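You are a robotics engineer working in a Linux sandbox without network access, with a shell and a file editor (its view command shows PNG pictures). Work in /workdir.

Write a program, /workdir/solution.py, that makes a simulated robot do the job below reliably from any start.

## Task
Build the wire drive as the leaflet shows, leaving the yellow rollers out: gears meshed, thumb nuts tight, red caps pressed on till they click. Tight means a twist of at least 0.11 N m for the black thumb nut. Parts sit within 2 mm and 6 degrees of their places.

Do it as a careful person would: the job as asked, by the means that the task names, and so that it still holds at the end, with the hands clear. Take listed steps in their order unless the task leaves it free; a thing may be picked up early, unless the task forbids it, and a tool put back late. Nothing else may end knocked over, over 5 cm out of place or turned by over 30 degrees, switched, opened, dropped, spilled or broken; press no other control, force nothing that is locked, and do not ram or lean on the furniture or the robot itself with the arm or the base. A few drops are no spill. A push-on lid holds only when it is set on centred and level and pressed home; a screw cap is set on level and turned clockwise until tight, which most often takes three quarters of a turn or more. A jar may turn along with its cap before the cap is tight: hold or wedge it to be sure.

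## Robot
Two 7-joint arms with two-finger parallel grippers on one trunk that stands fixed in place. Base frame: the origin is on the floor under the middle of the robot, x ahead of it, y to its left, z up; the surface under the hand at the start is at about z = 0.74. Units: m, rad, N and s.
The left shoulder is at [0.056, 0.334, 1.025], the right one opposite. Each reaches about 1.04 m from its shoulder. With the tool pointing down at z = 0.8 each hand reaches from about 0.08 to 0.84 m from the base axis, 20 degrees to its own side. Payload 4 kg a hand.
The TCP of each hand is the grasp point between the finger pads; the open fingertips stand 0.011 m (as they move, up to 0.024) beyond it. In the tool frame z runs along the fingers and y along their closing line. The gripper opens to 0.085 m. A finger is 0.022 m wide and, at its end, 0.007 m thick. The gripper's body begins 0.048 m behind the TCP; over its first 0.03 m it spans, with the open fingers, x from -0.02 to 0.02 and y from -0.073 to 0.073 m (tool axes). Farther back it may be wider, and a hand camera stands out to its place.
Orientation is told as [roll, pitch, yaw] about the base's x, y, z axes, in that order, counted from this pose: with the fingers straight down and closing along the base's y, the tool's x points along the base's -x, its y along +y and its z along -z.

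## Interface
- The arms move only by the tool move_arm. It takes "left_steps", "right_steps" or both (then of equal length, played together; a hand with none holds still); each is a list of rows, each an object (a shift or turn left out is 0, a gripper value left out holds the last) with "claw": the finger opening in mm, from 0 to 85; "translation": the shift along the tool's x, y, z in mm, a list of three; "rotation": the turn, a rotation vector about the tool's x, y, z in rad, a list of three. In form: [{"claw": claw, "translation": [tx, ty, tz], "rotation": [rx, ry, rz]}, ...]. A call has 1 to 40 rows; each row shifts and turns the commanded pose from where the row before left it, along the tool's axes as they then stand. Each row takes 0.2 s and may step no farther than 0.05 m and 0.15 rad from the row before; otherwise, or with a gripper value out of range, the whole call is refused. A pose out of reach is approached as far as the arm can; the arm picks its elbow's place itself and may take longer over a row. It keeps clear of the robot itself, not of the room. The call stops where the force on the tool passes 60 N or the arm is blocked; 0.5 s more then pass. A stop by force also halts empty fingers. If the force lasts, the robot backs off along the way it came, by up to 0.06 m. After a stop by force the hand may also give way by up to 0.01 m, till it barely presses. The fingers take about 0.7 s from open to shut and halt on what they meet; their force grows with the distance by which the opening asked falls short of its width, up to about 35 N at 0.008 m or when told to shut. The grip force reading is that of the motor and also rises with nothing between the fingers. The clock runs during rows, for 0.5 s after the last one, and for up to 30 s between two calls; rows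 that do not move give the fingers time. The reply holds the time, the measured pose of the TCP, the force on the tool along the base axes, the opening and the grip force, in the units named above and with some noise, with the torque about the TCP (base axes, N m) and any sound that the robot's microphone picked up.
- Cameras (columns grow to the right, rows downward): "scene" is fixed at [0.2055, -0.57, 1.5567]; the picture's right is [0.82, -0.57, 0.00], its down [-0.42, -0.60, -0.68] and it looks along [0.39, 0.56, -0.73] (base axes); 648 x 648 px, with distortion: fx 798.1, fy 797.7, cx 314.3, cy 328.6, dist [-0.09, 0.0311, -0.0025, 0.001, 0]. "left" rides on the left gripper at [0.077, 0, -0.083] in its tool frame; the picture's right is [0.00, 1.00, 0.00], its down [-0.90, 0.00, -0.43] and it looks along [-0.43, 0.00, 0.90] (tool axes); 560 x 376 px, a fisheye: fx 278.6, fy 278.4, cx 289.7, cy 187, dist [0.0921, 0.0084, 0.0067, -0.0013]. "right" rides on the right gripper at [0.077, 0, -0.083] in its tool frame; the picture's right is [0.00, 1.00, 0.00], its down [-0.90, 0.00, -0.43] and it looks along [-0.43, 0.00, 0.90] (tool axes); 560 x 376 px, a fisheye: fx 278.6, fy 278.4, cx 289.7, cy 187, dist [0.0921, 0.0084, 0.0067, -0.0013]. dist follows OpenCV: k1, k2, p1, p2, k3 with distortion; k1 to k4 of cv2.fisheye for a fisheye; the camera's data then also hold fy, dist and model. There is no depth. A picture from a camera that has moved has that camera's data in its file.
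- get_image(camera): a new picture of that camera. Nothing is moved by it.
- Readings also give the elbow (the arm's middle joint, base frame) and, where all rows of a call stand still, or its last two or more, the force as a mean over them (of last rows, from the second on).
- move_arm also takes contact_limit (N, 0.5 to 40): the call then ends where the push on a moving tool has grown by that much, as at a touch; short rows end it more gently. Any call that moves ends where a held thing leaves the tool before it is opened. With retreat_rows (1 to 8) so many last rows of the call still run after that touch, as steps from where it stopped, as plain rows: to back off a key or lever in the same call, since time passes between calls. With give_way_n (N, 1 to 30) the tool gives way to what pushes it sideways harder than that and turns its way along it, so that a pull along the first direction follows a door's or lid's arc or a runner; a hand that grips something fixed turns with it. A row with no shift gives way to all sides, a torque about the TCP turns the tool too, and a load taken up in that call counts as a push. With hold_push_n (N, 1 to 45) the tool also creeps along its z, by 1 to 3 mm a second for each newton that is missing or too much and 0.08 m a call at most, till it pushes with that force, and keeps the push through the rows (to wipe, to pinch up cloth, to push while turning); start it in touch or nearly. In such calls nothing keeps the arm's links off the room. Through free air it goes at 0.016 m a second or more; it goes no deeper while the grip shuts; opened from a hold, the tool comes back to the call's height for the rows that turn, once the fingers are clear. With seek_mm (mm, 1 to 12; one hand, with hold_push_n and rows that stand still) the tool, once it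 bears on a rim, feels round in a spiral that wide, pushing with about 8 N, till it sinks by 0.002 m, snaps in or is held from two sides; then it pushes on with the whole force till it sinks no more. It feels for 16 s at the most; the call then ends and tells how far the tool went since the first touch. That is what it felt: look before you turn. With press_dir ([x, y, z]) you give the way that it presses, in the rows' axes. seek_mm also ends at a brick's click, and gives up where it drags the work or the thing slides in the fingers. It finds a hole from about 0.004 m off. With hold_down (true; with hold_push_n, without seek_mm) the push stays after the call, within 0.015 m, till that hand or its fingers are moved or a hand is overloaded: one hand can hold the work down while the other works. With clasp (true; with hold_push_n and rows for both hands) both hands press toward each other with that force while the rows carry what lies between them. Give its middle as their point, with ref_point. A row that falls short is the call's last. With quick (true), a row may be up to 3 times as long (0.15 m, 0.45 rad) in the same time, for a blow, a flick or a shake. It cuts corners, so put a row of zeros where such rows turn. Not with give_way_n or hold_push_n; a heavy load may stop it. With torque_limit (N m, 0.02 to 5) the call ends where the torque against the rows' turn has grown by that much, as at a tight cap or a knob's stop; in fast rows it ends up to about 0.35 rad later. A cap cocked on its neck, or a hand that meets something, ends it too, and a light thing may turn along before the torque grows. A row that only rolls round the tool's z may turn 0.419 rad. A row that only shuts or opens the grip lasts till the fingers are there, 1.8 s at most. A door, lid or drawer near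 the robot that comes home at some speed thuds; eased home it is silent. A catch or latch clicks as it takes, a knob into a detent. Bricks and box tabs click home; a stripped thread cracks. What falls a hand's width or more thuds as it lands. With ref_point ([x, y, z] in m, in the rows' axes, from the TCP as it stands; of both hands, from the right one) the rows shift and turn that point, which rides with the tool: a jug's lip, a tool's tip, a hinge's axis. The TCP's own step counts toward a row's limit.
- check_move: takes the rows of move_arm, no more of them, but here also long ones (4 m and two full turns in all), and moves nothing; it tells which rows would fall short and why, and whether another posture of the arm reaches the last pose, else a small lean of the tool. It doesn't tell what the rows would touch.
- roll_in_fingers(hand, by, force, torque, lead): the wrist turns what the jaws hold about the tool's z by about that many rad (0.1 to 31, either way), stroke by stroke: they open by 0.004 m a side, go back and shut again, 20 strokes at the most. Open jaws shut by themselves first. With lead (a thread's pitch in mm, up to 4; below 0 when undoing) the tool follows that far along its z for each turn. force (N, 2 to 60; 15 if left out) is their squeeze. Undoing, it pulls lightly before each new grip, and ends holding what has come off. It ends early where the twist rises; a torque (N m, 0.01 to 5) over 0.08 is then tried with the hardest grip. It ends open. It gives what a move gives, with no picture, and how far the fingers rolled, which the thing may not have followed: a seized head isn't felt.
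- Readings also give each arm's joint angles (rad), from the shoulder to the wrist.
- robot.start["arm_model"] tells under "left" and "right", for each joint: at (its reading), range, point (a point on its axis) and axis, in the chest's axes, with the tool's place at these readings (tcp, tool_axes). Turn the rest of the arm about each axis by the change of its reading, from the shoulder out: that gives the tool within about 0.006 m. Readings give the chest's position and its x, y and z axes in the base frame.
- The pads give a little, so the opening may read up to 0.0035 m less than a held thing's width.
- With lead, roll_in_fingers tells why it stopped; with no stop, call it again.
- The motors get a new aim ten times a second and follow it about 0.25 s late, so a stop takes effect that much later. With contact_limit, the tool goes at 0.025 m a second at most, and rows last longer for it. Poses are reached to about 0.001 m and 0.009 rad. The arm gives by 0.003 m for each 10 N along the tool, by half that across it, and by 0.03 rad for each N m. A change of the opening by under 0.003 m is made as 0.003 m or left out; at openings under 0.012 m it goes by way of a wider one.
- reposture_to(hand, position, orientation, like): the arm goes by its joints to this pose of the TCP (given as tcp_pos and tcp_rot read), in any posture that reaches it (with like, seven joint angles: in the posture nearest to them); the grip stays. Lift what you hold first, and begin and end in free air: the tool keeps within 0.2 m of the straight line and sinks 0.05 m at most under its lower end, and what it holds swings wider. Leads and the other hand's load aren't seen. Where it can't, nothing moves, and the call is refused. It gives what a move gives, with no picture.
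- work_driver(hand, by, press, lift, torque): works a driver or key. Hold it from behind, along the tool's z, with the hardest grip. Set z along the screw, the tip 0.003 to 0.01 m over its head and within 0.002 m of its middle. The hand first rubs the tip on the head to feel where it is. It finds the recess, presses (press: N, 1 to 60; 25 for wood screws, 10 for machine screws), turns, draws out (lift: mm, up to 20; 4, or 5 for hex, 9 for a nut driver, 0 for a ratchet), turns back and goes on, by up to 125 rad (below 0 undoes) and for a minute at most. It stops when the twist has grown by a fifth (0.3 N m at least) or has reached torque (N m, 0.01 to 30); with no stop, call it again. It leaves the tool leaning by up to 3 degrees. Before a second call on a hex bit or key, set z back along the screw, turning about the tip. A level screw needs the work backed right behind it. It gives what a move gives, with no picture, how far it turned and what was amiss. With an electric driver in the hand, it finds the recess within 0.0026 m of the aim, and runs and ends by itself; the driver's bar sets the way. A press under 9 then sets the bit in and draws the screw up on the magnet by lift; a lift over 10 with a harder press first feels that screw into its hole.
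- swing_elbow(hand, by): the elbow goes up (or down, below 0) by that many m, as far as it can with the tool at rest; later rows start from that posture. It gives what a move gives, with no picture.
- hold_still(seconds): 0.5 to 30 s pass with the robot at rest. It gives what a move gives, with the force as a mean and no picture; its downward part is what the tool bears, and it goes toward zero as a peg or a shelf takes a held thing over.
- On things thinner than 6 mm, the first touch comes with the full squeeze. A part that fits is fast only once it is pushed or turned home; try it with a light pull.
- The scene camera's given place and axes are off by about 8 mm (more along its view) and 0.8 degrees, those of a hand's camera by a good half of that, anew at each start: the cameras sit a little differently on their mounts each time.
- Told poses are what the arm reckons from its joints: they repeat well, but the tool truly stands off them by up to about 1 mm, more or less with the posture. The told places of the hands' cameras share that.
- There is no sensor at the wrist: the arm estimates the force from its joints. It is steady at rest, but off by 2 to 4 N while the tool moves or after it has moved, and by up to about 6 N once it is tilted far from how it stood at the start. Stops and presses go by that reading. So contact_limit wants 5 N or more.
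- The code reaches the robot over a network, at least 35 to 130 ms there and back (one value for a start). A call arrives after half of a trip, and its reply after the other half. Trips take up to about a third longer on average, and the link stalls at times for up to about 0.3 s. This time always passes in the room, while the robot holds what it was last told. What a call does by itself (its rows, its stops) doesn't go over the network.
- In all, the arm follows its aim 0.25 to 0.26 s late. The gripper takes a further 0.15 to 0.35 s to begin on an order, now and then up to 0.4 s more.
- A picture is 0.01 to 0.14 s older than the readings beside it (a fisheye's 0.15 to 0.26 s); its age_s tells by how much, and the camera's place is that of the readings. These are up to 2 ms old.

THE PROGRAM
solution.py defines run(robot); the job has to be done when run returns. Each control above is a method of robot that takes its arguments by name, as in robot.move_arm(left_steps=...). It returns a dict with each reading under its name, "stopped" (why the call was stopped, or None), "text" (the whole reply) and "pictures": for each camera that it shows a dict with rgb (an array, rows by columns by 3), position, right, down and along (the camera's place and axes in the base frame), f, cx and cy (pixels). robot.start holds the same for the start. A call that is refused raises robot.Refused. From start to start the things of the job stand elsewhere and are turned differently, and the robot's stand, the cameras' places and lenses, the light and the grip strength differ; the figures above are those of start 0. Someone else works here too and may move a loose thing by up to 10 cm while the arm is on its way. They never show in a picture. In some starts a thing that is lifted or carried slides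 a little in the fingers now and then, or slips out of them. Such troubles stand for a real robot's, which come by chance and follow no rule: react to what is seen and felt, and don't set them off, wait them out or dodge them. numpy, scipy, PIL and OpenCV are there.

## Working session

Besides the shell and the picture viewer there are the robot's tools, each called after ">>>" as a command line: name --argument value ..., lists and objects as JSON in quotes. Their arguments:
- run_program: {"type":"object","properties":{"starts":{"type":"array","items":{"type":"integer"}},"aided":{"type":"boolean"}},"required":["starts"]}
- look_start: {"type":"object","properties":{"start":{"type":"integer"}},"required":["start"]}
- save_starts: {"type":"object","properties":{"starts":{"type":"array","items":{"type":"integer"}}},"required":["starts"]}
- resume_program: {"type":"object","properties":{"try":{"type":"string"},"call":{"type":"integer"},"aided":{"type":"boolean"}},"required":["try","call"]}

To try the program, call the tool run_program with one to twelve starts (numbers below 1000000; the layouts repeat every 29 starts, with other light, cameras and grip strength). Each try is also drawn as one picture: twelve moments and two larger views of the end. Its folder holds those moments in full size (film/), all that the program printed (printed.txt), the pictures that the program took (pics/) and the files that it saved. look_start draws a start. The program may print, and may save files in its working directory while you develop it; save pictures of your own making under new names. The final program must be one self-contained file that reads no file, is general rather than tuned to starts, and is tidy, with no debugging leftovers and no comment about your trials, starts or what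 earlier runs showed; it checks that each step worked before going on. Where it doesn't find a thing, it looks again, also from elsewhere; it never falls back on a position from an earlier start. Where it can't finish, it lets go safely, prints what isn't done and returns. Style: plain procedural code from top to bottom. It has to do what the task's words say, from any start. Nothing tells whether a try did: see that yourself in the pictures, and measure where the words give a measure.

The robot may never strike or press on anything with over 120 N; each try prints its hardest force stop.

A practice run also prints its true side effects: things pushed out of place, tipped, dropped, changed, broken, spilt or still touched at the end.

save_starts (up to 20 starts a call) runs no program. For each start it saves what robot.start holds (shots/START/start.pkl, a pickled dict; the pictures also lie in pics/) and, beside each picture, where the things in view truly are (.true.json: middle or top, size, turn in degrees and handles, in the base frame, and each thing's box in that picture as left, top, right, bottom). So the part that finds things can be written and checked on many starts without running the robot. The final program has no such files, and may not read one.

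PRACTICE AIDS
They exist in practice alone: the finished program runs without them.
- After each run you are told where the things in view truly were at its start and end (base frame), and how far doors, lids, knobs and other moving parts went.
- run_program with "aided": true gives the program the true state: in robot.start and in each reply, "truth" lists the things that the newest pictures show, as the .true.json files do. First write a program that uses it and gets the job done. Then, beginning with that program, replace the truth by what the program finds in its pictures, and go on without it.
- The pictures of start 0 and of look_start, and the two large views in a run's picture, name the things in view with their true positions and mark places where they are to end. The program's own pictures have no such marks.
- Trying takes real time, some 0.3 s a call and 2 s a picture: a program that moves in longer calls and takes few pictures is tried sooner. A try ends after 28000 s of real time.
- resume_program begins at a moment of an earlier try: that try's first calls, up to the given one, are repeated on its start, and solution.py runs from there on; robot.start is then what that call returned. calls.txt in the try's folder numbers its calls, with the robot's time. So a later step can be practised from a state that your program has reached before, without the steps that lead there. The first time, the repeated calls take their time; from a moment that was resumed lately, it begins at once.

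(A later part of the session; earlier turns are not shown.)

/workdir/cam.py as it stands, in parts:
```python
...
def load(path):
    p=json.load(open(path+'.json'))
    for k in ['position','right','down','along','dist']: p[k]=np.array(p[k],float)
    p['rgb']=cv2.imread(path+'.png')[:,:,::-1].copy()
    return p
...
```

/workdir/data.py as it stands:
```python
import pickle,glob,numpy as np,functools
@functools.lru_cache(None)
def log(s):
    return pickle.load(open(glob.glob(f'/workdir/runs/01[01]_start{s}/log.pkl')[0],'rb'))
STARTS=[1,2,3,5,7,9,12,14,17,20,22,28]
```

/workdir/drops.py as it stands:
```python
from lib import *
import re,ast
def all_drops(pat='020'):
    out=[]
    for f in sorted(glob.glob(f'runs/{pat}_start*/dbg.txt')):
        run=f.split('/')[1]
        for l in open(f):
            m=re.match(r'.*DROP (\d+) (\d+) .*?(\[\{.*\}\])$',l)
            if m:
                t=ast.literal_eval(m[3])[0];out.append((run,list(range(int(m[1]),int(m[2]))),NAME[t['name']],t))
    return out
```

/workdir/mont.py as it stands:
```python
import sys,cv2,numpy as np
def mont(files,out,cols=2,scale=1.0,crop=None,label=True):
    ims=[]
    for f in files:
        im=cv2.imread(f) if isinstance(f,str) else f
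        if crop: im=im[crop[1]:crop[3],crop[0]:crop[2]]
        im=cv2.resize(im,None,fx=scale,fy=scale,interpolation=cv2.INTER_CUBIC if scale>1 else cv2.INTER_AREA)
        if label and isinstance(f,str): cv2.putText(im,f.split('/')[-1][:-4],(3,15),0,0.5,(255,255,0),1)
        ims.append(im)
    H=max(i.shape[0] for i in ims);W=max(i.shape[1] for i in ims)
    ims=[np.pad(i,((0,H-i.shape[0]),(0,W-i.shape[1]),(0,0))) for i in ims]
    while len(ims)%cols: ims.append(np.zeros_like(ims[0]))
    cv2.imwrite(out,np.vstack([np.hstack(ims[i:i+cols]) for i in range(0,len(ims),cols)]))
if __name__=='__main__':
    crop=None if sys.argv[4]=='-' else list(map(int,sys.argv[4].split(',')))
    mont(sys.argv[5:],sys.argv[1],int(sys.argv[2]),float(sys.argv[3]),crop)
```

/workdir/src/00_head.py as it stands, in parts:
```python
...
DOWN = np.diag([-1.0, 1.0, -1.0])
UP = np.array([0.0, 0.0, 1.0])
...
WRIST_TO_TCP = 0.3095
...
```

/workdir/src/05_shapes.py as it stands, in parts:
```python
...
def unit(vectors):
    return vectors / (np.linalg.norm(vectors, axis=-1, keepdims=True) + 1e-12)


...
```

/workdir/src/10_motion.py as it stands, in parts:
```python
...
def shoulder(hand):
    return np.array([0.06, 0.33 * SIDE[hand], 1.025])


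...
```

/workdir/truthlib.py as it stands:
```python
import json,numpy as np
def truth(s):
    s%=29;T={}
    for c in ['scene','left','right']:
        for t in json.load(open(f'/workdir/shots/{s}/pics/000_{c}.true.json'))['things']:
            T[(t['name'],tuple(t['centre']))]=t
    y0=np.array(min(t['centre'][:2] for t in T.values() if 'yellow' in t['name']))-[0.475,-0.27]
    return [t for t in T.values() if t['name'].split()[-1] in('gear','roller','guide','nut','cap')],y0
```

```bash
cd /workdir && cat src/50_plan.py src/60_handle.py
```

```text
# ---------------------------------------------------------------- choosing grasps

PICK_SPARE = 0.009
PLACE_SPARE = 0.005
LEANS = (-0.6, 1.0)


@cache
def hand_points(opening):
    """Points all over the hand, in the tool's frame. The opening is in whole mm."""
    shares = np.linspace(0, 1, 9)[:, None, None, None]
    points = np.vstack([(piece + shares * (piece[:, None] - piece)).reshape(-1, 3)
                        for piece in fingers(MM * opening) + [PALM] + WRIST])
    return points[np.unique(np.round(points / 0.002), axis=0, return_index=True)[1]]


def hand_at(pose, opening):
    return hand_points(round(opening / MM)) @ tool_axes(pose).T + pose[:3]


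def surroundings(bot, hand, but=None):
    """How far each known thing extends in a fan of directions, and how deep each cell lies in unknown ground."""
    plate = bot.arm[hand].plate
    ways = np.vstack([drum((1000, 0))[::2] @ turn_z(plate[3]).T, 2 * UP])
    pieces = fixture(bot, hand) + [piece for part in bot.parts if part is not but for piece in body(part)]
    known = bot.bare | (apart(GRID, plate[:3]) < 0.125)
    for part in bot.parts:
        known = known | (apart(GRID, part.position) < radius_of(part) + 0.012)
    known = cv2.morphologyEx(np.uint8(known), cv2.MORPH_CLOSE, np.ones((3, 3), np.uint8))
    depth = CELL * (cv2.distanceTransform(1 - known, cv2.DIST_L2, 5) - cv2.distanceTransform(known, cv2.DIST_L2, 5))
    return SimpleNamespace(ways=ways, limits=np.array([(piece @ ways.T).max(0) for piece in pieces]),
                           depth=depth, table=table_of(bot, hand))


def clearance(room, points, enough):
    """The room that these points have on their way straight down. What is unknown counts as a steep hill."""
    depth = sample(room.depth, (points - GRID[0, 0])[:, [1, 0]] / CELL, 1.0)[0]
    free = min(enough, ((points[:, 2] - room.table) / 2.3 - depth).min())
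    along = points @ room.ways.T
    for limits in room.limits[(along.min(0) - room.limits).max(1) < enough]:
        free = min(free, (along[along[:, -1] < limits[-1] + enough] - limits).max(1).min())
    return free


def width_at(part, yaw):
    """The width that the fingers meet when they close on the part at this yaw."""
    if part.name == "guide" and abs(wrap(yaw - turn_of(part.axes), np.pi)) > np.pi / 4:
        return 0.0196
    return KINDS[part.name].width


def grasp_yaws(hand, part, step):
    """The yaws that the wrist can take at the part, in such steps from the part's own turn."""
    first = SIDE[hand] * (turn_of(part.axes) - yaw_at(hand, part.position, 0.25)) % step
    return yaw_at(hand, part.position, np.arange(0.25 + first, 4.8, step))


def upright_grasps(part, yaws, spare, leans=(0.0,)):
    """Ways to take a part that stands on its foot."""
    shape = KINDS[part.name]
    for lean, yaw in product(leans, yaws):
        width = width_at(part, yaw)
        tips = shape.grip - shape.height / 2 + max(0.0, 0.011 * abs(np.sin(lean)) - 0.0012)
        pose = np.array([*(part.position + UP * tips), yaw, lean])
        pose[:3] -= tool_axes(pose)[:, 2] * fingertip(width)
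        yield SimpleNamespace(part=part, pose=pose, width=width, opening=width + spare, cost=4 * abs(lean))


def pinches(part, closing):
    """Ways to pinch a part along about this line: how far up its axis, the width there, and how far askew."""
    shape = KINDS[part.name]
    x, y, z = np.arccos(np.minimum(abs(closing @ part.axes), 1))
    if part.name == "guide":
        return [(0.0, 0.0196, x), (0.0, shape.width, y), (0.0, shape.height, z)]
    across = [(0.004, shape.width), (-0.006, 0.0395)] if part.name == "gear" else [(0.0, shape.width)]
    return [(up, width, np.pi / 2 - z) for up, width in across] + [(0.0, shape.height, z)]


def stray_grasps(hand, part, on_mat):
    """Ways to take a part that lies askew, each with the lean at which it would stand most nearly upright."""
    shape, axis = KINDS[part.name], part.axes[:, 2]
    slack = np.arctan(shape.width / shape.height) / 2
    for yaw in grasp_yaws(hand, part, 0.1):
        ahead, closing, _ = turn_z(yaw).T
        swing = np.arctan2(axis @ ahead, axis[2])
        for (up, width, skew), lean in product(pinches(part, closing), np.linspace(*LEANS, 9)):
            if skew > (0.65 if part.name == "guide" else 0.35):
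                continue
            by_ends = abs(axis @ closing) > 0.7
            end_lean = lean if by_ends else np.clip(lean - swing, *LEANS)
            left_over = np.pi / 2 if by_ends else abs(swing + end_lean - lean)
            axes, point = tool_axes([0, 0, 0, yaw, lean]), part.position + up * axis
            x, y, z = ((np.vstack(body(part)) - point) @ axes).T
            for beyond, aside in product((0.008, 0.005, 0.002), (0.0, 0.006, -0.006)):
                if up > 0 and ((abs(x - aside) < 0.012) & (z < beyond + 0.001) & (abs(y) > width / 2 + 0.003)).any():
                    continue
                pose = np.array([*(point + axes @ [aside, 0.0, beyond - fingertip(width)]), yaw, lean])
                cost = 15 * skew + (12 if on_mat else 3) * max(left_over - slack, 0) + 300 * (0.008 - beyond + abs(aside)) + abs(lean)
                yield SimpleNamespace(part=part, pose=pose, width=width, opening=width + 0.03 * skew + 0.006, cost=cost,
                                      end_lean=end_lean)


def best_grasp(hand, room, grasps, failures=()):
    """Of these ways to hold a part, that with most room for the hand and a clear sight for its camera, or None."""
    best = None
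    for grasp in sorted(grasps, key=lambda grasp: grasp.cost):
        pose, (yaw, lean) = grasp.pose, grasp.pose[3:]
        reach = max(stretch(hand, pose), stretch(hand, at_height(pose, room.table + TRAVEL_HEIGHT)))
        cost = (grasp.cost + 0.15 * abs(SIDE[hand] * (yaw - azimuth(hand, pose)) - 1.0) + 10 * max(reach - 0.6, 0)
                + 3 * max(-SIDE[hand] * pose[1], 0) + 2 * sum(other == hand and abs(tried - yaw) < 0.5 for other, tried in failures))
        if not (0.36 if lean else 0.2) < reach < REACH or SIDE[hand] * pose[1] < -0.15 or best and cost > best.cost:
            continue
        if hand_at(pose, grasp.width)[:, 2].min() < room.table + 0.001:
            continue
        free = clearance(room, hand_at(pose, grasp.opening), 0.006)
        eye = pose[:3] + tool_axes(pose) @ CAMERA_IN_TOOL
        sight = clearance(room, np.linspace(grasp.part.position + 0.01 * UP, eye, 30), 0.02)
        cost += (0.006 - free + 4 * max(0.002 - free, 0) + 0.1 * (0.02 - sight)) / MM
        if not best or cost < best.cost:
            best = changed(grasp, hand=hand, free=free, cost=cost)
    return best


def seat_of(bot, hand, step, home=False):
    """The part of this step in its place on the plate."""
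    name, x, y, home_foot, set_on_foot = step
    plate = bot.arm[hand].plate
    local = MM * np.array([x, y, home_foot if home else set_on_foot]) + UP * KINDS[name].height / 2
    return SimpleNamespace(name=name, position=plate[:3] + turn_z(plate[3]) @ local, axes=turn_z(plate[3] + np.pi / 2))


def plan_place(bot, hand, step):
    seat = seat_of(bot, hand, step)
    yaws = grasp_yaws(hand, seat, np.pi if seat.name == "guide" else np.pi / 90)
    return best_grasp(hand, surroundings(bot, hand), upright_grasps(seat, yaws, PLACE_SPARE))


def plan_pick(bot, step, parts):
    """The best grasp on any of these parts. It is 'direct' if the part can be fitted from that grasp."""
    grasps = []
    for hand in HANDS:
        place = plan_place(bot, hand, step)
        for part in parts:
            room = surroundings(bot, hand, but=part)
            fitting, any_yaws = [grasp_yaws(hand, part, turn if part.name == "guide" else 0.13) for turn in (np.pi, np.pi / 2)]
            direct = place and best_grasp(hand, room, upright_grasps(part, fitting, PICK_SPARE), part.failures)
            if direct:
                grasps.append(changed(direct, direct=True, cost=direct.cost + 0.5 * place.cost + 0.3 * (hand != bot.busy)))
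            if not direct or direct.free < 0.003:
                other = best_grasp(hand, room, upright_grasps(part, any_yaws, PICK_SPARE, 0.15 * np.arange(-3, 4)), part.failures)
                if other:
                    grasps.append(changed(other, direct=False, cost=other.cost + 8))
    if not grasps:
        raise Trouble(f"the {step[0]} is out of reach")
    return min(grasps, key=lambda grasp: grasp.cost)


def plan_rescue(bot, stray):
    """The best grasp on a stray part, by either hand."""
    grasps = []
    for hand in HANDS:
        part = changed(stray, position=stray.position + (bot.arm[hand].plate - bot.arm[stray.seen_by].plate)[:3])
        grasps.append(best_grasp(hand, surroundings(bot, hand), stray_grasps(hand, part, on_mat(bot, part)), bot.failures))
    if not any(grasps):
        raise Trouble(f"the {stray.name} lies out of reach")
    return min(filter(None, grasps), key=lambda grasp: grasp.cost)


def carrying_pose(held, position, yaw, lean=0.0):
    """The pose of the hand that puts the held part's middle at this position."""
    pose = np.array([*position, yaw, lean])
    pose[:3] -= tool_axes(pose) @ held.offset
    return pose


def plan_set_down(bot, held, step):
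    """A free spot on the mat from which the held part can be taken again and fitted: the pose to let go in."""
    hand = held.hand
    room = surroundings(bot, hand)
    plate = bot.arm[hand].plate[:3]
    takers = [taker for taker in HANDS if plan_place(bot, taker, step)]
    spots = GRID[::6, ::6][(room.depth[::6, ::6] < -0.04) & (apart(GRID[::6, ::6], plate) < 0.35)] + UP * room.table
    gaps = [clearance(room, spot[None], 0.06) for spot in spots]
    for lean in held.lean * np.array([1.0, 0.6, 0.0]):
        pose = carrying_pose(held, np.zeros(3), 0.0, lean)
        lowest = min((np.vstack(KINDS[held.name].body) @ (tool_axes(pose) @ held.axes)[2]).min(),
                     hand_at(pose, held.width)[:, 2].min() - 0.0015)
        grasps = []
        for spot, gap in zip(spots, gaps):
            if gap > 0.04 and any(0.25 < apart(spot, shoulder(taker)) < 0.66 and SIDE[taker] * spot[1] > -0.12 for taker in takers):
                part = SimpleNamespace(position=spot - lowest * UP, axes=np.eye(3))
                cost = 200 * (0.06 - gap) + 15 * apart(spot, plate - [0.1, 0.0, 0.0])
                grasps += [SimpleNamespace(part=part, pose=carrying_pose(held, part.position, yaw, lean), width=held.width,
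                                           opening=held.width + 0.016, cost=cost) for yaw in grasp_yaws(hand, part, 0.4)]
        grasp = best_grasp(hand, room, grasps)
        if grasp and grasp.free > 0.002:
            return grasp.pose
    raise Trouble(f"there is no free spot for the {held.name}")
# ---------------------------------------------------------------- picking up and setting down

def lower(bot, hand, pose, pace=0.003, limit=8, **options):
    """Goes to the pose slowly and stops at a touch. Returns how far above it the hand is then."""
    move(bot, hand, pose, pace=pace, contact_limit=limit, **options)
    return measured(bot, hand)[0][2] - pose[2]


def holding(bot, held):
    return "left the tool" not in (bot.read["stopped"] or "") and bot.read[held.hand + "_grip_width"] > held.width - 0.0045


def look_at_grip(bot, hand, pieces=()):
    """A view in which the edges of a part count up to the pads that hold it."""
    view = look(bot, hand)
    return changed(view, hidden=cover(view, own_hand(view)[2:] + list(pieces), 2))


def hover(bot, grasp, gap):
    """Brings the open fingers this far over the grasp. Returns the view from there, or None if they don't get there."""
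    hand = grasp.hand
    if not travel(bot, hand, grasp.pose, claw=grasp.opening):
        dbg("travel failed")  #DBG
        park(bot, hand)
        return None
    if lower(bot, hand, raised(grasp.pose, gap), pace=0.005, limit=12, rest=2) > 0.003:
        dbg("blocked above")  #DBG
        return None
    return look(bot, hand)


def aim(bot, grasp):
    """Looks closely at the part from over it. Returns it as seen, or None if it isn't right."""
    hand, part, name = grasp.hand, grasp.part, grasp.part.name
    expected = changed(part)
    view = hover(bot, grasp, 0.04 - KINDS[name].grip)
    if view:
        notice(bot, hand, view)
        seen = pin_down(masked(view, fixture(bot, hand)), expected, table_of(bot, hand))
        dbg("aim", name, part.name, seen.position * 1000, (seen.position - expected.position) * 1000, "yaw", turn_of(seen.axes), "fit", seen.fit, "score", seen.score, part.votes)  #DBG
        if part.name == name and seen.fit > 0.5 and seen.score > 0.17:
            bot.parts = [other for other in bot.parts if apart(other.position, seen.position) > radius_of(seen)] + [part]
            part.position, part.axes = seen.position, seen.axes
            return seen
    notice(bot, hand, look_down_at(bot, hand, expected.position))
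    return None


def close_on(bot, grasp, too_wide):
    """Lowers the fingers round the part and shuts them. True if they have met about its width."""
    hand = grasp.hand
    lower(bot, hand, at_height(grasp.pose, bot.arm[hand].pose[2] - 0.003))
    gap = lower(bot, hand, grasp.pose)
    dbg("down err", (measured(bot, hand)[0] - grasp.pose[:3]) * 1000)  #DBG
    if gap > 0.0015:
        dbg("blocked")  #DBG
        return False
    if -0.0035 < set_claw(bot, hand, grasp.width - 0.009) - grasp.width < too_wide:
        return True
    dbg("bad width", bot.read[hand + "_grip_width"])  #DBG
    set_claw(bot, hand, grasp.opening)
    return False


def lift(bot, grasp, part, end_lean):
    """Takes the gripped part up. Returns how it lies in the hand, or None if it isn't held."""
    hand = grasp.hand
    position, axes = measured(bot, hand)
    top = max(piece[:, 2].max() for piece in fixture(bot, hand))
    under = position[2] - np.vstack(body(part))[:, 2].min() if end_lean == grasp.pose[4] else 0.045
    held = SimpleNamespace(hand=hand, name=part.name, width=grasp.width, lean=end_lean, height=top - bot.table + under + 0.014,
                           offset=(part.position - position) @ axes, axes=axes.T @ part.axes)
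    bot.held = held
    if not on_mat(bot, part):
        lower(bot, hand, raised(grasp.pose, 0.025), limit=15)
        if holding(bot, held) and bot.read["stopped"]:
            dbg("stuck")  #DBG
            let_go(bot, held, grasp.opening - grasp.width)
            return None
    if holding(bot, held):
        rise(bot, hand, held.height)
    return held if holding(bot, held) else lost(bot, held)


def pick_up(bot, grasp):
    """Takes a part that stands on the mat. Returns how it lies in the hand, or None if it isn't held."""
    hand, part = grasp.hand, grasp.part
    yaw, lean = grasp.pose[3:]
    part.failures.append((hand, yaw))
    seen = aim(bot, grasp)
    if seen is None:
        return None
    if part.name == "guide":
        yaw += wrap(turn_of(seen.axes) - yaw, np.pi / 2)
    final = best_grasp(hand, surroundings(bot, hand, but=part), upright_grasps(seen, [yaw], PICK_SPARE, [lean]))
    if not final or final.width != grasp.width or abs(yaw - grasp.pose[3]) > 0.3 or final.free < min(grasp.free - 0.0005, 0.002):
        dbg("replan", final and final.free, grasp.free, yaw - grasp.pose[3])  #DBG
        return None
    if not close_on(bot, final, 0.0015):
        return None
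    gripped = refine([look_at_grip(bot, hand, fixture(bot, hand))], seen, 0.001 * np.eye(3)[:2], [0.04 * UP])
    dbg("held", bot.read[hand + "_grip_width"], "shift", (gripped.position - seen.position) * 1000, "twist", wrap(turn_of(gripped.axes) - turn_of(seen.axes)), "fit", gripped.fit)  #DBG
    take_off_list(bot, part)
    return lift(bot, final, gripped, lean)


def in_fingers(bot, held):
    """Looks how the held part lies now: it may have slid along the fingers or swung about their closing line."""
    view = look_at_grip(bot, held.hand)
    maps, (position, axes) = edge_maps(view), measured(bot, held.hand)
    guesses = []
    for swing in np.arange(-0.5, 0.51, 0.125):
        for slide in np.arange(-0.002, 0.0101, 0.001):
            guess = SimpleNamespace(name=held.name, position=position + axes @ (held.offset + slide * UP),
                                    axes=axes @ turn_y(swing) @ held.axes)
            guesses.append(changed(guess, score=edge_scores(view, maps, *edges_of(view, guess), 1).max()))
    guesses.sort(key=lambda guess: -guess.score)
    shifts, turns = (axes * [0.0004, 0.0004, 0.0015]).T, 0.05 * axes.T[1:]
    return max((refine([view], guess, shifts, turns) for guess in guesses[:4]), key=lambda part: part.fit + part.score)


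def lost(bot, held):
    """Lets a part that has slipped from the fingers come to rest, and notes where it fell."""
    print(f"The {held.name} slipped out of the fingers.")
    bot.held, bot.stray = None, measured(bot, held.hand)[0]
    bot.read = bot.robot.hold_still(seconds=2)


def carry(bot, held, pose):
    """Takes the held part over this pose, just high enough to clear the fixture. False if it was lost on the way."""
    for _ in range(2):
        arrived = travel(bot, held.hand, pose, held.height)
        if not holding(bot, held):
            lost(bot, held)
            return False
        if arrived:
            return True
        park(bot, held.hand)
    raise Trouble(f"the arm can't get to where the {held.name} is to go")


def let_go(bot, held, spare):
    set_claw(bot, held.hand, max(held.width, bot.read[held.hand + "_grip_width"]) + spare)
    bot.held = None


def set_down(bot, held, step):
    """Puts the held part on a free spot of the mat, as nearly upright as it can be turned."""
    hand = held.hand
    pose = plan_set_down(bot, held, step)
    dbg("set down", pose)  #DBG
    if not carry(bot, held, pose):
        return
    for gap, pace, limit in [(0.012, 0.005, 12), (-0.001, 0.002, 8)]:
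        left = lower(bot, hand, raised(pose, gap), pace, limit)
        dbg("set down gap", (gap + left) * 1000)  #DBG
        if not holding(bot, held):
            return lost(bot, held)
    let_go(bot, held, 0.016)
    bot.stray = pose[:3] + tool_axes(pose) @ held.offset
    rise(bot, hand)
```

```bash
cd /workdir && cat src/65_recover.py src/70_build.py src/x_dev.py exp/force.py
```

```text
# ---------------------------------------------------------------- getting back a part that has fallen

def views_round(bot, hand, point):
    """Views of this point from all sides, as slanting as the reach and the room allow."""
    room, views = surroundings(bot, hand), []
    for winding in (0.3, 1.4, 2.5, 3.6, 4.7):
        for lean in (-0.5, -0.25, 0.0, 0.25, 0.5):
            pose = view_pose(hand, point, winding, lean, 0.19)
            pose[2] = max(pose[2], bot.table + TRAVEL_HEIGHT)
            if stretch(hand, pose) > 0.3 and clearance(room, hand_at(pose, 0.085), 0.01) > 0:
                views.append(masked(look_from(bot, hand, pose)))
                break
    return views


def spots_round(point, low, high):
    return point + MM * np.mgrid[tuple(slice(start, end, 1.5) for start, end in zip(low, high))].reshape(3, -1).T


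def examine(bot, name, point):
    """The part of this kind that lies on the mat near the point, or None."""
    hand = min(HANDS, key=lambda hand: apart(point, shoulder(hand)) + 0.1 * (hand != bot.busy))
    point = np.array([*point[:2], table_of(bot, hand)])
    views = views_round(bot, hand, point + 0.01 * UP)
    part = len(views) > 1 and locate(views, name, spots_round(point, (-14, -14, 4), (15, 15, 23)))
    dbg("examine", name, point * 1000, len(views), part and (part.position * 1000, np.degrees(tilt_of(part)), part.fit, part.score))  #DBG
    return changed(part, seen_by=hand) if part and part.fit > 0.55 and part.score > 0.2 else None


def examine_plate(bot, name):
    """The likeliest place of a part of this kind on the fixture, or None, and the views that were taken."""
    hand = bot.busy
    plate, room = bot.arm[hand].plate, surroundings(bot, hand)
    views = views_round(bot, hand, plate[:3] + 0.015 * UP)
    spots = spots_round(np.zeros(3), (-75, -85, -6), (100, 86, 66)) @ turn_z(plate[3]).T + plate[:3]
    along, gap = np.float32(spots @ room.ways.T), np.inf
    for limits in np.float32(room.limits):
        gap = np.minimum(gap, (along - limits).max(1))
    free = (gap < 0.04) & (spots[:, 2] > plate[2] + 0.004 * (apart(spots, plate[:3]) < 0.05) - 0.006)
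    for part in bot.built:
        if part.name != "gear" or "roller" not in name:
            free &= np.linalg.norm(spots - plate[:3] - turn_z(plate[3]) @ part.position, axis=1) > 0.011
    part = locate(views, name, spots[free])
    dbg("examine plate", name, len(views), part and ((part.position - plate[:3]) @ turn_z(plate[3]) * 1000, np.degrees(tilt_of(part)), part.fit, part.score))  #DBG
    return part and changed(part, seen_by=hand), views


def new_things(bot, hand, view, name):
    """Where things of this part's colour lie that are not on the list, each with the share of the mat there that was bare."""
    known = fixture(bot, hand) + [piece for part in bot.parts for piece in body(part)]
    for pixel, colour in blobs(masked(view, known, 4), table_of(bot, hand)):
        point = on_level(view, pixel, table_of(bot, hand) + 0.01)
        if colour in (KINDS[name].colour, "grey") and min(apart(point, shoulder(other)) for other in HANDS) < 0.8:
            yield point, bot.bare[apart(GRID, point) < 0.012].mean() * (1 if colour == KINDS[name].colour else 0.5)


def find_stray(bot, name):
    """Finds a part that lies in an unknown way: near where it fell, on the fixture, or anywhere on the table."""
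    things, tried = [], []

    def follow_up(hand, views, share):
        things.extend(thing for view in views for thing in new_things(bot, hand, view, name))
        for point, was_bare in sorted(things, key=lambda thing: apart(thing[0], bot.stray) - thing[1]):
            if was_bare >= share and len(tried) < 12 and all(apart(point, other) > 0.02 for other in tried):
                tried.append(point)
                dbg("new thing", point * 1000, was_bare)  #DBG
                part = examine(bot, name, point)
                if part:
                    return part
        return None

    part = follow_up(bot.busy, [look_down_at(bot, bot.busy, bot.stray)], 0.7)
    if part:
        return part
    on_plate, views = examine_plate(bot, name)
    if on_plate and on_plate.fit > 0.68 and on_plate.score > 0.3:
        return on_plate
    part = follow_up(bot.busy, views, 0.7)
    for hand, view in look_everywhere(bot):
        part = part or follow_up(hand, [view], 0.7)
        if part:
            return part
    part = on_plate if on_plate and on_plate.fit > 0.5 and on_plate.score > 0.2 else follow_up(bot.busy, [], 0.0)
    if not part:
        raise Trouble(f"no {name} was found")
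    return part


def rescue(bot, stray, step):
    """Takes a stray part and sets it down on the mat, turned toward upright."""
    grasp = plan_rescue(bot, stray)
    hand, part = grasp.hand, grasp.part
    dbg("RESCUE", hand, grasp.pose, "end", grasp.end_lean, "width", grasp.width, "free", grasp.free * 1000, "cost", grasp.cost)  #DBG
    bot.failures.append((hand, grasp.pose[3]))
    view = hover(bot, grasp, 0.04)
    if not view:
        return
    seen = refine([masked(view)], part, 0.0007 * np.eye(3), 0.02 * np.eye(3))
    dbg("hover", (seen.position - part.position) * 1000, seen.fit)  #DBG
    grasp.pose[:3] += seen.position - part.position
    if seen.fit > 0.3 and close_on(bot, grasp, grasp.opening - grasp.width - 0.003):
        dbg("held", bot.read[hand + "_grip_width"])  #DBG
        held = lift(bot, grasp, seen, grasp.end_lean)
        if held:
            bot.failures.clear()
            set_down(bot, held, step)
# ---------------------------------------------------------------- fitting the parts

FASTENED = ("thumb nut", "cap")


def meshing_tooth(bot, step):
    """Where a tooth of this gear has to point, on the plate, to meet a gap of the wheel that drives it."""
    place = MM * np.array([*step[1:3], 0.0])
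    driver, tooth, count = PINION, bot.pinion_tooth, 16
    for part in bot.built:
        if apart(part.position, place) < 0.04:
            driver, tooth, count = part.position, turn_of(part.axes), 18
    way = np.arctan2(*(place - driver)[[1, 0]])
    return way + np.pi - wrap(tooth - way, 2 * np.pi / count) * count / 18 + np.pi / 18


def slide_on(bot, held, seat, pose):
    """Lowers the held part onto its post; a gear that lands on teeth is turned till it meshes. True if it went on."""
    hand, arm = held.hand, bot.arm[held.hand]
    lower(bot, hand, raised(arm.pose, -0.004))
    dbg("entry err", (measured(bot, hand)[0] - pose[:3]) * 1000, bot.read[hand + "_tcp_rot"])  #DBG
    goal = raised(pose, -0.002)
    for twist in (0.045, -0.045, 0.09, -0.09, 0.135, -0.135, 0.18, 0.0):
        if not holding(bot, held):
            return False
        gap = lower(bot, hand, goal, pace=0.002) - 0.002
        dbg("gap", gap * 1000, (measured(bot, hand)[0] - pose[:3])[:2] * 1000, bot.read[hand + "_ft_force"])  #DBG
        if holding(bot, held) and gap <= 0.0015 and held.name in FASTENED: dev_check(bot, held, seat)  #DBG
        if holding(bot, held) and gap > 0.0015:
            part = in_fingers(bot, held)
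            gap = part.position[2] - seat.position[2] if tilt_of(part) < 0.08 else np.inf
            dbg("in fingers", (part.position - seat.position) * 1000, "tilt", np.degrees(tilt_of(part)), part.fit, part.score)  #DBG
        if gap < 0.002 or gap > 0.011 or held.name != "gear" or not holding(bot, held):
            break
        goal[3] = pose[3] + twist
        move(bot, hand, raised(arm.pose, 0.002), at_height(goal, arm.pose[2] + 0.002), pace=0.002)
    return holding(bot, held) and gap < 0.002


def tighten(bot, hand, home):
    """Runs the thumb nut down its stud, taking it anew after each two turns or so. True if it got tight."""
    arm, nut = bot.arm[hand], KINDS["thumb nut"]
    grip = home.position + UP * (0.007 + fingertip(nut.width))
    for _ in range(6):
        bot.read = bot.robot.roll_in_fingers(hand=hand, by=14, force=25, torque=0.22, lead=1.0)
        follow_reading(bot, hand, 1)
        dbg("rolled", bot.read.get("fingers rolled"), bot.arm[hand].pose, (arm.pose[:3] - grip) * 1000, bot.read[hand + "_grip_width"])  #DBG
        if "torque asked for" in (bot.read["stopped"] or ""):
            return True
        if bot.read["stopped"] or abs(arm.pose[2] - grip[2]) > 0.002:
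            set_claw(bot, hand, nut.width + 0.008)
            lower(bot, hand, np.array([*grip, arm.pose[3], 0.0]))
    return False


def press_cap(bot, hand, seat):
    """Presses the cap with the shut fingertips till it clicks."""
    arm = bot.arm[hand]
    top = np.array([*(seat.position + UP * (KINDS["cap"].height / 2 + fingertip(0.0))), arm.pose[3], 0.0])
    move(bot, hand, at_height(arm.pose, top[2] + 0.012), raised(top, 0.012), pace=0.01)
    set_claw(bot, hand, 0.0)
    gap = lower(bot, hand, raised(top, -0.003), pace=0.002)
    dbg("cap touch", gap * 1000 - 3)  #DBG
    for force in (30, 45, 45):
        play(bot, hand, [STILL] * 10, hold_push_n=force)
        follow_reading(bot, hand, 1)
        dbg("press", force, (arm.pose - top)[:3] * 1000, bot.read[hand + "_ft_force"])  #DBG
        if bot.fast:
            break


def inspect(bot, hand, step, twist):
    """Looks at the part on the plate. Returns it as seen if it sits in its place, or None."""
    arm, seat = bot.arm[hand], seat_of(bot, hand, step, home=True)
    seat.axes = turn_z(twist)
    move(bot, hand, at_height(arm.pose, bot.table + 0.125), pace=0.02, rest=2)
    move(bot, hand, arm.pose, claw=0.06, rest=3)
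    view = look(bot, hand)
    seen = refine([masked(view)], seat, np.diag([0.0004, 0.0004, 0.002]), [0.05 * UP])
    off = seen.position - seat.position
    dbg("inspect", step, off * 1000, wrap(turn_of(seen.axes) - twist), seen.fit)  #DBG
    return seen if seen.fit > 0.55 and np.linalg.norm(off) < 0.002 else None


def record(bot, hand, step, part):
    """Adds the part of this step to those on the plate, in the plate's frame."""
    plate = bot.arm[hand].plate
    position, frame = seat_of(bot, hand, step, home=True).position - plate[:3], turn_z(plate[3])
    bot.built.append(SimpleNamespace(name=part.name, position=position @ frame, axes=turn_z(turn_of(part.axes) - plate[3])))
    bot.stray, bot.fast, bot.failures = None, False, []


def fasten(bot, hand, step):
    """Tightens the nut or presses the cap that the hand stands at."""
    bot.held = None
    if step[0] == "thumb nut":
        bot.fast = tighten(bot, hand, seat_of(bot, hand, step, home=True))
    else:
        press_cap(bot, hand, seat_of(bot, hand, step))


def fit(bot, held, step):
    """Fits the held part. If it doesn't end in its place, it is noted as a stray."""
    hand, arm = held.hand, bot.arm[held.hand]
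    place = plan_place(bot, hand, step)
    seat, yaw = place.part, place.pose[3]
    twist = turn_of(DOWN @ held.axes)
    if held.name == "gear":
        yaw += wrap(arm.plate[3] + meshing_tooth(bot, step) - twist - yaw, KINDS["gear"].period)
    elif held.name == "guide":
        yaw += wrap(turn_of(seat.axes) - twist - yaw, np.pi)
    # The rollers of a pair all but touch, so the second one keeps a little to its own side.
    aside = turn_z(arm.plate[3])[:, 0] * (0.0004 if held.name == "black roller" else 0.0)
    pose = carrying_pose(held, seat.position + aside, yaw)
    dbg("place", step, pose, "free", place.free * 1000, "cost", place.cost)  #DBG
    if not carry(bot, held, pose):
        return
    bot.fast = False
    if not slide_on(bot, held, seat, pose):
        return set_down(bot, held, step) if holding(bot, held) else lost(bot, held)
    twist += arm.pose[3]
    bot.stray = seat.position
    if held.name != "thumb nut":
        let_go(bot, held, PLACE_SPARE)
    if held.name in FASTENED:
        fasten(bot, hand, step)
    part = inspect(bot, hand, step, twist)
    if part and (bot.fast or held.name not in FASTENED):
        record(bot, hand, step, part)
    if held.name == "thumb nut":
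        park(bot, hand)
        bot.busy = hand


def fetch(bot, step):
    """Takes a part for this step from the mat and fits it, or moves it to where it can be taken better."""
    name = step[0]
    if not candidates(bot, name) and not search(bot, name):
        bot.stray = bot.arm[bot.busy].plate[:3]
        return
    grasp = plan_pick(bot, step, candidates(bot, name))
    dbg("PICK", name, grasp.hand, grasp.pose, "direct", grasp.direct, "free", grasp.free * 1000, "cost", grasp.cost)  #DBG
    held = pick_up(bot, grasp)
    if held:
        (fit if grasp.direct else set_down)(bot, held, step)
    elif bot.stray is None and len(grasp.part.failures) == 3:
        part = examine(bot, name, grasp.part.position)
        if part and tilt_of(part) > 0.3:
            take_off_list(bot, grasp.part)
            bot.stray = part.position


def recover(bot, step):
    """Looks how the stray part lies, and does the next thing that it needs."""
    part = find_stray(bot, step[0])
    hand, bot.stray = part.seen_by, part.position
    home, set_on = seat_of(bot, hand, step, home=True), seat_of(bot, hand, step)
    on_post = tilt_of(part) < 0.09 and apart(part.position, home.position) < 0.002 and part.position[2] < set_on.position[2] + 0.0025
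    if on_mat(bot, part) and tilt_of(part) < 0.15:
        bot.parts.append(changed(part, axes=turn_z(turn_of(part.axes)), votes={part.name: 20.0}, clarity=2.0, failures=[]))
        bot.stray = None
    elif not on_post:
        bot.fast = False
        rescue(bot, part, step)
    elif part.name not in FASTENED or bot.fast and part.position[2] < home.position[2] + 0.002:
        record(bot, hand, step, part)
    else:
        grasp = plan_place(bot, hand, step)
        pose = raised(grasp.pose, min(part.position[2] - set_on.position[2], 0.0))
        if travel(bot, hand, pose, claw=grasp.opening) and lower(bot, hand, pose) < 0.0015:
            fasten(bot, hand, step)


def install(bot, step):
    """Works at this step of the leaflet till its part is seen in its place."""
    count = len(bot.built)
    for _ in range(30):
        (fetch if bot.stray is None else recover)(bot, step)
        if len(bot.built) > count:
            return
    raise Trouble(f"the {step[0]} could not be fitted")


def run(robot):
    arms = {hand: SimpleNamespace(position=np.zeros(3), axes=DOWN, pose=np.zeros(5), plate=None,
                                  mount=np.r_[CAMERA_IN_TOOL @ CAMERA_AXES, 0.0, 0.0, 0.0]) for hand in HANDS}
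    bot = SimpleNamespace(robot=robot, read=robot.start, arm=arms, table=TABLE_GUESS, busy=None, held=None,
                          parts=[], built=[], bare=np.zeros(GRID.shape[:2], bool), pinion_tooth=0.0,
                          stray=None, fast=False, failures=[])
    dev_start(bot)  #DBG
    try:
        for hand in HANDS:
            follow_reading(bot, hand, 1)
            park(bot, hand)
        for hand in HANDS:
            survey(bot, hand)
        dev_parts(bot)  #DBG
        for step in STEPS:
            install(bot, step)
        look_from(bot, bot.busy, view_pose(bot.busy, bot.arm[bot.busy].plate[:3], 0.5, 0.0, 0.24))
        print("The wire drive is built.")
        return
    except (Trouble, robot.Refused) as trouble:
        print(f"Stopped, as {trouble}. Not done:", ", ".join(step[0] for step in STEPS[len(bot.built):]))
        if bot.held:
            set_down(bot, bot.held, STEPS[len(bot.built)])
    if bot.busy:
        park(bot, bot.busy)
import pickle, time as _time, traceback, copy
np.set_printoptions(precision=3, suppress=True, linewidth=200)
_DEV = SimpleNamespace(file=None, bot=None, views=[], t0=_time.time())
def _fmt(a):
    if isinstance(a, (float, np.floating)): return '%.3f' % a
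    if isinstance(a, dict): return '{' + ', '.join(f'{k}: {_fmt(v)}' for k, v in a.items()) + '}'
    return str(a)
def dbg(*args):
    if _DEV.file: print('%6.1f' % _DEV.bot.read.get('clock', 0), *map(_fmt, args), file=_DEV.file, flush=True)
class _Proxy:
    def __init__(self, robot): self.r = robot; self.Refused = robot.Refused; self.start = robot.start; self.n = 0
    def __getattr__(self, name):
        def call(**kw):
            r = getattr(self.r, name)(**kw); self.n += 1
            extra = {k: str(v)[:160] for k, v in r.items() if not k.startswith(('left', 'right', 'chest', 'arm_')) and k not in ('text', 'clock', 'pictures', 'truth') and v is not None}
            if extra and name != 'get_image': dbg('   call', self.n, name, extra)
            if name == 'get_image':
                b = _DEV.bot; h = kw['camera']
                _DEV.views.append(dict(hand=h, read={k: v for k, v in b.read.items() if k not in ('pictures', 'text', 'truth')}, picture=r['pictures'][h], truth=r.get('truth'), call=self.n,
                                       built=[vars(p).copy() for p in b.built], parts=[copy.deepcopy(vars(p)) for p in b.parts], held=b.held and vars(b.held).copy(), by=[f.name for f in traceback.extract_stack()[-5:-2]]))
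                dbg('   view', len(_DEV.views) - 1, 'call', self.n, _DEV.views[-1]['by'][-2:], b.read[h + '_joint angles'])
            return r
        return call
def dev_start(bot):
    _DEV.file = open('dbg.txt', 'w'); _DEV.bot = bot; bot.robot = _Proxy(bot.robot)
def dev_parts(bot):
    for p in sorted(bot.parts, key=lambda p: p.name): dbg('part', p.name, p.position, p.clarity, p.votes)
_run = run
def run(robot):
    try: _run(robot)
    finally:
        b = _DEV.bot
        pickle.dump(dict(views=_DEV.views, cal={h: (b.arm[h].plate, b.arm[h].mount) for h in HANDS}, bare=b.bare), open('log.pkl', 'wb'))
        print('real %.0f s, clock %.0f, pictures %d' % (_time.time() - _DEV.t0, b.read.get('clock', 0), len(_DEV.views)))
def dev_check(bot, held, seat):
    part = in_fingers(bot, held)
    dbg("dev in fingers", held.name, (part.position - seat.position) * 1000, "tilt", np.degrees(tilt_of(part)), part.fit, part.score)
# test harness: lets go of parts on the way, to exercise the recovery
_fit, _rng, _dropped = fit, None, set()
def fit(bot, held, step):
    global _rng
    _rng = _rng or np.random.default_rng(int(bot.robot.start['pictures']['scene']['rgb'].sum()))
    if step in _dropped or _rng.random() > P_DROP.get(step[0], .3):
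        _dropped.add(step)
        return _fit(bot, held, step)
    _dropped.add(step)
    hand = held.hand; arm = bot.arm[hand]
    place = plan_place(bot, hand, step)
    pose = at_height(carrying_pose(held, place.part.position, place.pose[3]), bot.table + held.height)
    way = unit((pose - arm.pose) * [1, 1, 0, 0, 0])
    d = _rng.uniform(0.01, D_MAX)
    move(bot, hand, pose - way * (d + .04))
    rows = [{'translation': (1000 * s * way[:3] @ arm.axes).tolist()} for s in (.04, min(d, .04))] + [{}] * 3
    rows[1]['claw'] = 1000 * held.width + 4
    bot.read = bot.robot.move_arm(**{hand + '_steps': rows})
    follow_reading(bot, hand, 1)
    dbg('FORCED', step, d * 1000)
    lost(bot, held)
_recover = recover
def recover(bot, step):
    n = len(_DEV.views)
    _recover(bot, step)
_find = find_stray
def find_stray(bot, name):
    part = _find(bot, name)
    near = [(np.linalg.norm(t['centre'] - part.position), t) for l in _DEV.views[-5:] for t in l['truth'] or [] if name.split()[0] in t['name'] and name.split()[-1] in t['name']]
    p = bot.arm[part.seen_by].plate
    line = '%s at %s tilt %.0f' % (name, np.round((part.position - p[:3]) @ turn_z(p[3]) * 1000).astype(int), np.degrees(tilt_of(part)))
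    if near:
        d, t = min(near, key=lambda x: x[0]); line += ' (true %d, off %.1f)' % (t['tilt'], d * 1000)
    print(' ', line); dbg('FOUND', line)
    return part
P_DROP = {'gear': .35, 'blue roller': .4, 'black roller': .4, 'guide': .9, 'thumb nut': .6, 'cap': .6}
D_MAX = .12
```

```bash
cd /workdir && ls runs | tail -8; cat dl.sh; tail -25 runs/022_start9/dbg.txt | cut -c1-260; tail -12 runs/022_start9/calls.txt | cut -c1-300
```

```text
020_start28
020_start3
020_start5
020_start7
020_start9
021_start0
022_start1
022_start9
#!/bin/bash
grep -v "   view" $1/dbg.txt | sed -e "s/, [a-z]* joints allow a turn about the tool's z of: \[[^]]*\]//; s/[a-z]* joints allow a turn about the tool's z of: \[[^]]*\]\(, \)\?//" | grep -v "{}$" | cut -c1-${2:-200}
 114.5 aim gear gear [632.836 291.374 748.937] [-0.774 -3.151 -1.477] yaw 0.074 fit 0.901 score 0.368 {gear: 2.686}
 118.7 down err [-0.236  0.426 -0.015]
 120.1    view 24 call 69 ['pick_up', 'look_at_grip'] [-0.098, 0.939, -0.305, 1.34, 0.307, 0.909, 1.951]
 120.1 held 0.019 shift [ 0.563 -0.308  0.   ] twist -0.005 fit 0.759
 126.4 FORCED ('gear', -18, -30, 0, 0) 102.119
 131.2    view 25 call 76 ['look_down_at', 'look_from'] [0.489, 0.85, -0.028, 0.958, 0.021, 1.335, 0.438]
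 131.2 new thing [502.993 173.208 748.937] 1.000
 137.1    view 26 call 78 ['views_round', 'look_from'] [0.538, 0.339, 0.051, 2.225, 1.018, 0.23, 1.728]
 140.0    view 27 call 80 ['views_round', 'look_from'] [0.799, 0.611, 0.148, 1.707, 0.497, 0.977, 1.096]
 143.0    view 28 call 82 ['views_round', 'look_from'] [0.632, 0.906, 0.279, 1.105, 0.045, 1.581, 0.56]
 145.9    view 29 call 84 ['views_round', 'look_from'] [0.391, 0.948, 0.407, 1.04, -0.414, 1.717, -0.127]
 148.8    view 30 call 86 ['views_round', 'look_from'] [0.342, 0.714, 0.576, 1.609, -0.827, 1.328, -0.674]
 148.8 holes 0.015 None
 148.8 examine gear [502.993 173.208 738.937] 5 (array([498.407, 177.668, 761.65 ]), np.float64(40.8565557416897), np.float64(0.35555555555555557), np.float32(0.10883987))
 148.8 new thing [496.281 257.184 748.937] 1.000
 161.1    view 31 call 89 ['views_round', 'look_from'] [0.667, 0.305, 0.412, 2.32, 0.773, 0.113, 1.96]
 164.1    view 32 call 91 ['views_round', 'look_from'] [0.929, 0.611, 0.565, 1.81, 0.244, 0.867, 1.3]
 167.0    view 33 call 93 ['views_round', 'look_from'] [0.668, 0.901, 0.674, 1.258, -0.19, 1.518, 0.759]
 170.0    view 34 call 95 ['views_round', 'look_from'] [0.407, 0.962, 0.81, 1.197, -0.63, 1.744, 0.087]
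 172.9    view 35 call 97 ['views_round', 'look_from'] [0.398, 0.808, 1.007, 1.714, -1.011, 1.515, -0.457]
 172.9 holes None 1.917
 172.9 examine gear [496.281 257.184 738.937] 5 (array([500.356, 249.589, 752.093]), np.float64(132.116106907604), np.float64(0.831447963800905), np.float32(0.40478262))
 172.9 FOUND gear at [-126  259  -33] tilt 132 (true 132, off 1.1)
 172.9 RESCUE left [0.508 0.252 0.764 0.36  1.   ] end -0.600 width 0.040 free 4.404 cost 7.657
 185.6 travel failed
90 164.1 s move_arm
91 164.2 s get_image
92 167.0 s move_arm
93 167.1 s get_image
94 170.0 s move_arm
95 170.1 s get_image
96 172.9 s move_arm
97 173.0 s get_image
98 184.1 s move_arm
99 185.6 s move_arm
100 186.4 s move_arm
101 190.3 s reposture_to
```

```bash
cd /workdir && python3 - <<'E'
import pickle,glob,numpy as np
f=sorted(glob.glob('shots/*/start.pkl'))[0]
s=pickle.load(open(f,'rb'))
m=s['arm_model']['left']
print(m.keys() if isinstance(m,dict) else type(m))
import pprint; pprint.pprint(m,width=200)
E
cat sub.py; cat t_loc.py | head -60
```

```text
dict_keys(['at', 'range', 'point', 'axis', 'slides', 'tcp', 'tool_axes'])
{'at': [-0.76794, 0.44523, -1.26728, 1.51041, 0.42412, 1.49697, 2.63876],
 'axis': [[0.0, 0.0, -1.0], [-0.6947, 0.7193, 0.0], [0.3098, 0.2992, 0.9025], [0.4119, 0.8133, -0.411], [0.8741, -0.4801, -0.074], [0.4813, 0.8765, -0.0007], [-0.0005, -0.0005, -1.0]],
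 'point': [[0.06, 0.33, -0.1284], [0.0563, 0.3339, 0.0], [0.117, 0.4014, 0.1899], [0.1796, 0.4592, 0.3824], [0.3591, 0.3539, 0.3696], [0.4516, 0.3029, 0.3617], [0.4515, 0.3027, 0.1943]],
 'range': [[-3.05433, 3.05433], [-2.19911, 2.19911], [-3.05433, 3.05433], [0.03491, 2.53073], [-3.05433, 3.05433], [-2.04204, 2.04204], [-3.05433, 3.05433]],
 'slides': [False, False, False, False, False, False, False],
 'tcp': [0.4514, 0.3026, 0.0522],
 'tool_axes': [[-1.0, -0.0007, 0.0005], [-0.0007, 1.0, -0.0005], [-0.0005, -0.0005, -1.0]]}
def sub(f,a,b):
    f='/workdir/src/'+f;s=open(f).read();assert s.count(a)==1,(f,a,s.count(a));open(f,'w').write(s.replace(a,b))
from drops import *
import sys
D=[d for d in all_drops() if len(d[1])>1]
sel=[int(a) for a in sys.argv[1:]] or range(len(D))
for n in sel:
    r,vs,name,t=D[n]
    views=[masked(RV(r,i)) for i in vs[1:]]
    c=np.array(t['centre'])
    spots=c+[.003,-.004,.002]+np.mgrid[-.014:.0145:.0015,-.014:.0145:.0015,-.014:.0145:.0015].reshape(3,-1).T
    t0=time.time();p=locate(views,name,spots);t1=time.time()
    bot=RB(r,vs[-1]);bot.failures=[];p.seen_by=bot.busy
    bot.parts=[q for q in bot.parts if apart(q.position,c)>.02]
    g=plan_rescue(bot,p)
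    print(n,r,name,'tilt',t['tilt'],np.round((p.position-c)*1000,1),'tilt %.0f fit %.2f score %.3f colour %.2f'%(np.degrees(tilt_of(p)),p.fit,p.score,colour_share(views,name,c[None])[0]),'%.1fs %.1fs'%(t1-t0,time.time()-t1))
    print('      ',g.hand,g.pose[3:],'end %.2f w %.1f free %.1f cost %.1f'%(g.end_lean,g.width*1000,g.free*1000,g.cost))
    cv2.imwrite(f'v/loc{n}.png',np.hstack([crop(v,c,60,1.5,pieces=placed(fingers(g.opening)[:2],g.pose[:3],tool_axes(g.pose)),pts=edges_of(v,p)[0]) for v in views]))
```

```bash
cd /workdir && cat lib.py | head -60; cat > /tmp/j6.py <<'E'
import sys; sys.path.insert(0,'/workdir')
from lib import *
import pickle,glob
def bend6(hand,pos,z):
    line=pos-z*WRIST_TO_TCP-shoulder(hand); d=np.linalg.norm(line)
    dip=np.arccos(np.clip((d*d+0.3143**2-0.4208**2)/(2*d*0.3143),-1,1))
    u=line/d; v=unit(UP-u*u[2])
    return np.arccos((u*np.cos(dip)-v*np.sin(dip))@z)
rows=[]
for f in glob.glob('runs/02*/log.pkl'):
    L=pickle.load(open(f,'rb'))
    for v in L['views']:
        h=v['hand'];r=v['read']
        ax=Rotation.from_euler('xyz',r[h+'_tcp_rot']).as_matrix()@DOWN
        rows.append((bend6(h,np.array(r[h+'_tcp_pos']),ax[:,2]),abs(r[h+'_joint angles'][5]),r[h+'_joint angles'][3]))
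rows=np.array(rows)
for lo in np.arange(0,2.2,.2):
    s=rows[(rows[:,0]>=lo)&(rows[:,0]<lo+.2)]
    if len(s): print('%.1f'%lo,len(s),np.round(np.percentile(s[:,1]-s[:,0],[0,50,100]),2), s[:,2].max())
E
python3 /tmp/j6.py
```

```text
import glob,time,pickle,sys,functools,copy
for f in sorted(glob.glob('/workdir/src/[0-9]*.py')): exec(compile(open(f).read(),f,'exec'))
from data import *
from mont import mont
from truthlib import truth
np.set_printoptions(precision=2,suppress=True,linewidth=170)
MOUNT0=np.r_[CAMERA_IN_TOOL@CAMERA_AXES,0,0,0]
def V(l,mount=MOUNT0): return make_view(l[2],l[1][l[0]+'_tcp_pos'],l[1][l[0]+'_grip_width'],mount)
def draw(v,pieces,sc=1,im=None,col=(0,255,255)):
    if im is None: im=cv2.resize(v.rgb[:,:,::-1].astype(np.uint8),None,fx=sc,fy=sc,interpolation=cv2.INTER_CUBIC)
    for p in pieces: cv2.polylines(im,[np.round(((project(v,contour(p,v.eye,.001)[0])+.5)*sc-.5)*16).astype(np.int32)],True,col,1,cv2.LINE_AA,4)
    return im
import os
if os.path.exists('/workdir/cal.pkl'): CAL=pickle.load(open('/workdir/cal.pkl','rb'))
def W(s,i):
    l=log(s)[i];return V(l,CAL[s,l[0]][1])
NAME={'drive gear':'gear','grooved blue roller':'blue roller','plain black roller':'black roller','grooved yellow roller':'yellow roller','brass wire guide':'guide','black thumb nut':'thumb nut','red axle cap':'cap'}
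def HID(s,i,v):
    p=CAL[s,log(s)[i][0]][0]
    return cover(v,own_hand(v)+placed([PLATE]+UNDER_PLATE+ON_PLATE,p[:3],turn_z(p[3])),2)
def dbg(*a): print(*a)
@functools.lru_cache(4)
def R(run): return pickle.load(open(glob.glob(f'/workdir/runs/{run}')[0]+'/log.pkl','rb'))
def RV(run,i):
    d=R(run);l=d['views'][i];h=l['hand'];return make_view(l['picture'],l['read'][h+'_tcp_pos'],l['read'][h+'_grip_width'],d['cal'][h][1])
def RB(run,i):
    d=R(run);l=d['views'][i]
    return SimpleNamespace(arm={h:SimpleNamespace(plate=d['cal'][h][0],mount=d['cal'][h][1]) for h in HANDS},table=.74,busy=l['hand'],parts=[SimpleNamespace(**p) for p in copy.deepcopy(l['parts'])],built=[SimpleNamespace(**p) for p in l['built']],bare=d['bare'].copy(),held=l['held'] and SimpleNamespace(**l['held']),read=l['read'])
def crop(v,c,r=70,sc=2.4,pieces=(),pts=None):
    u=np.clip(project(v,np.array(c,float)).astype(int),r,[560-r,376-r]);im=draw(v,pieces,sc)
    if pts is not None:
        for q in (project(v,pts)+.5)*sc-.5: cv2.circle(im,(int(q[0]),int(q[1])),0,(255,255,0),1)
    return im[int((u[1]-r)*sc):int((u[1]+r)*sc),int((u[0]-r)*sc):int((u[0]+r)*sc)]
0.2 33 [-0.11 -0.02  0.26] 2.375
0.4 95 [-0.03  0.02  0.19] 2.281
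0.6 152 [-0.01  0.04  0.21] 2.103
0.8 145 [-0.12  0.03  0.15] 2.145
1.0 243 [-0.06  0.02  0.42] 2.192
1.2 118 [-0.01  0.02  0.09] 1.644
1.4 78 [-0.03  0.02  0.17] 1.258
1.6 32 [-0.01  0.01  0.07] 1.061
1.8 27 [-0.01  0.    0.02] 0.7
```

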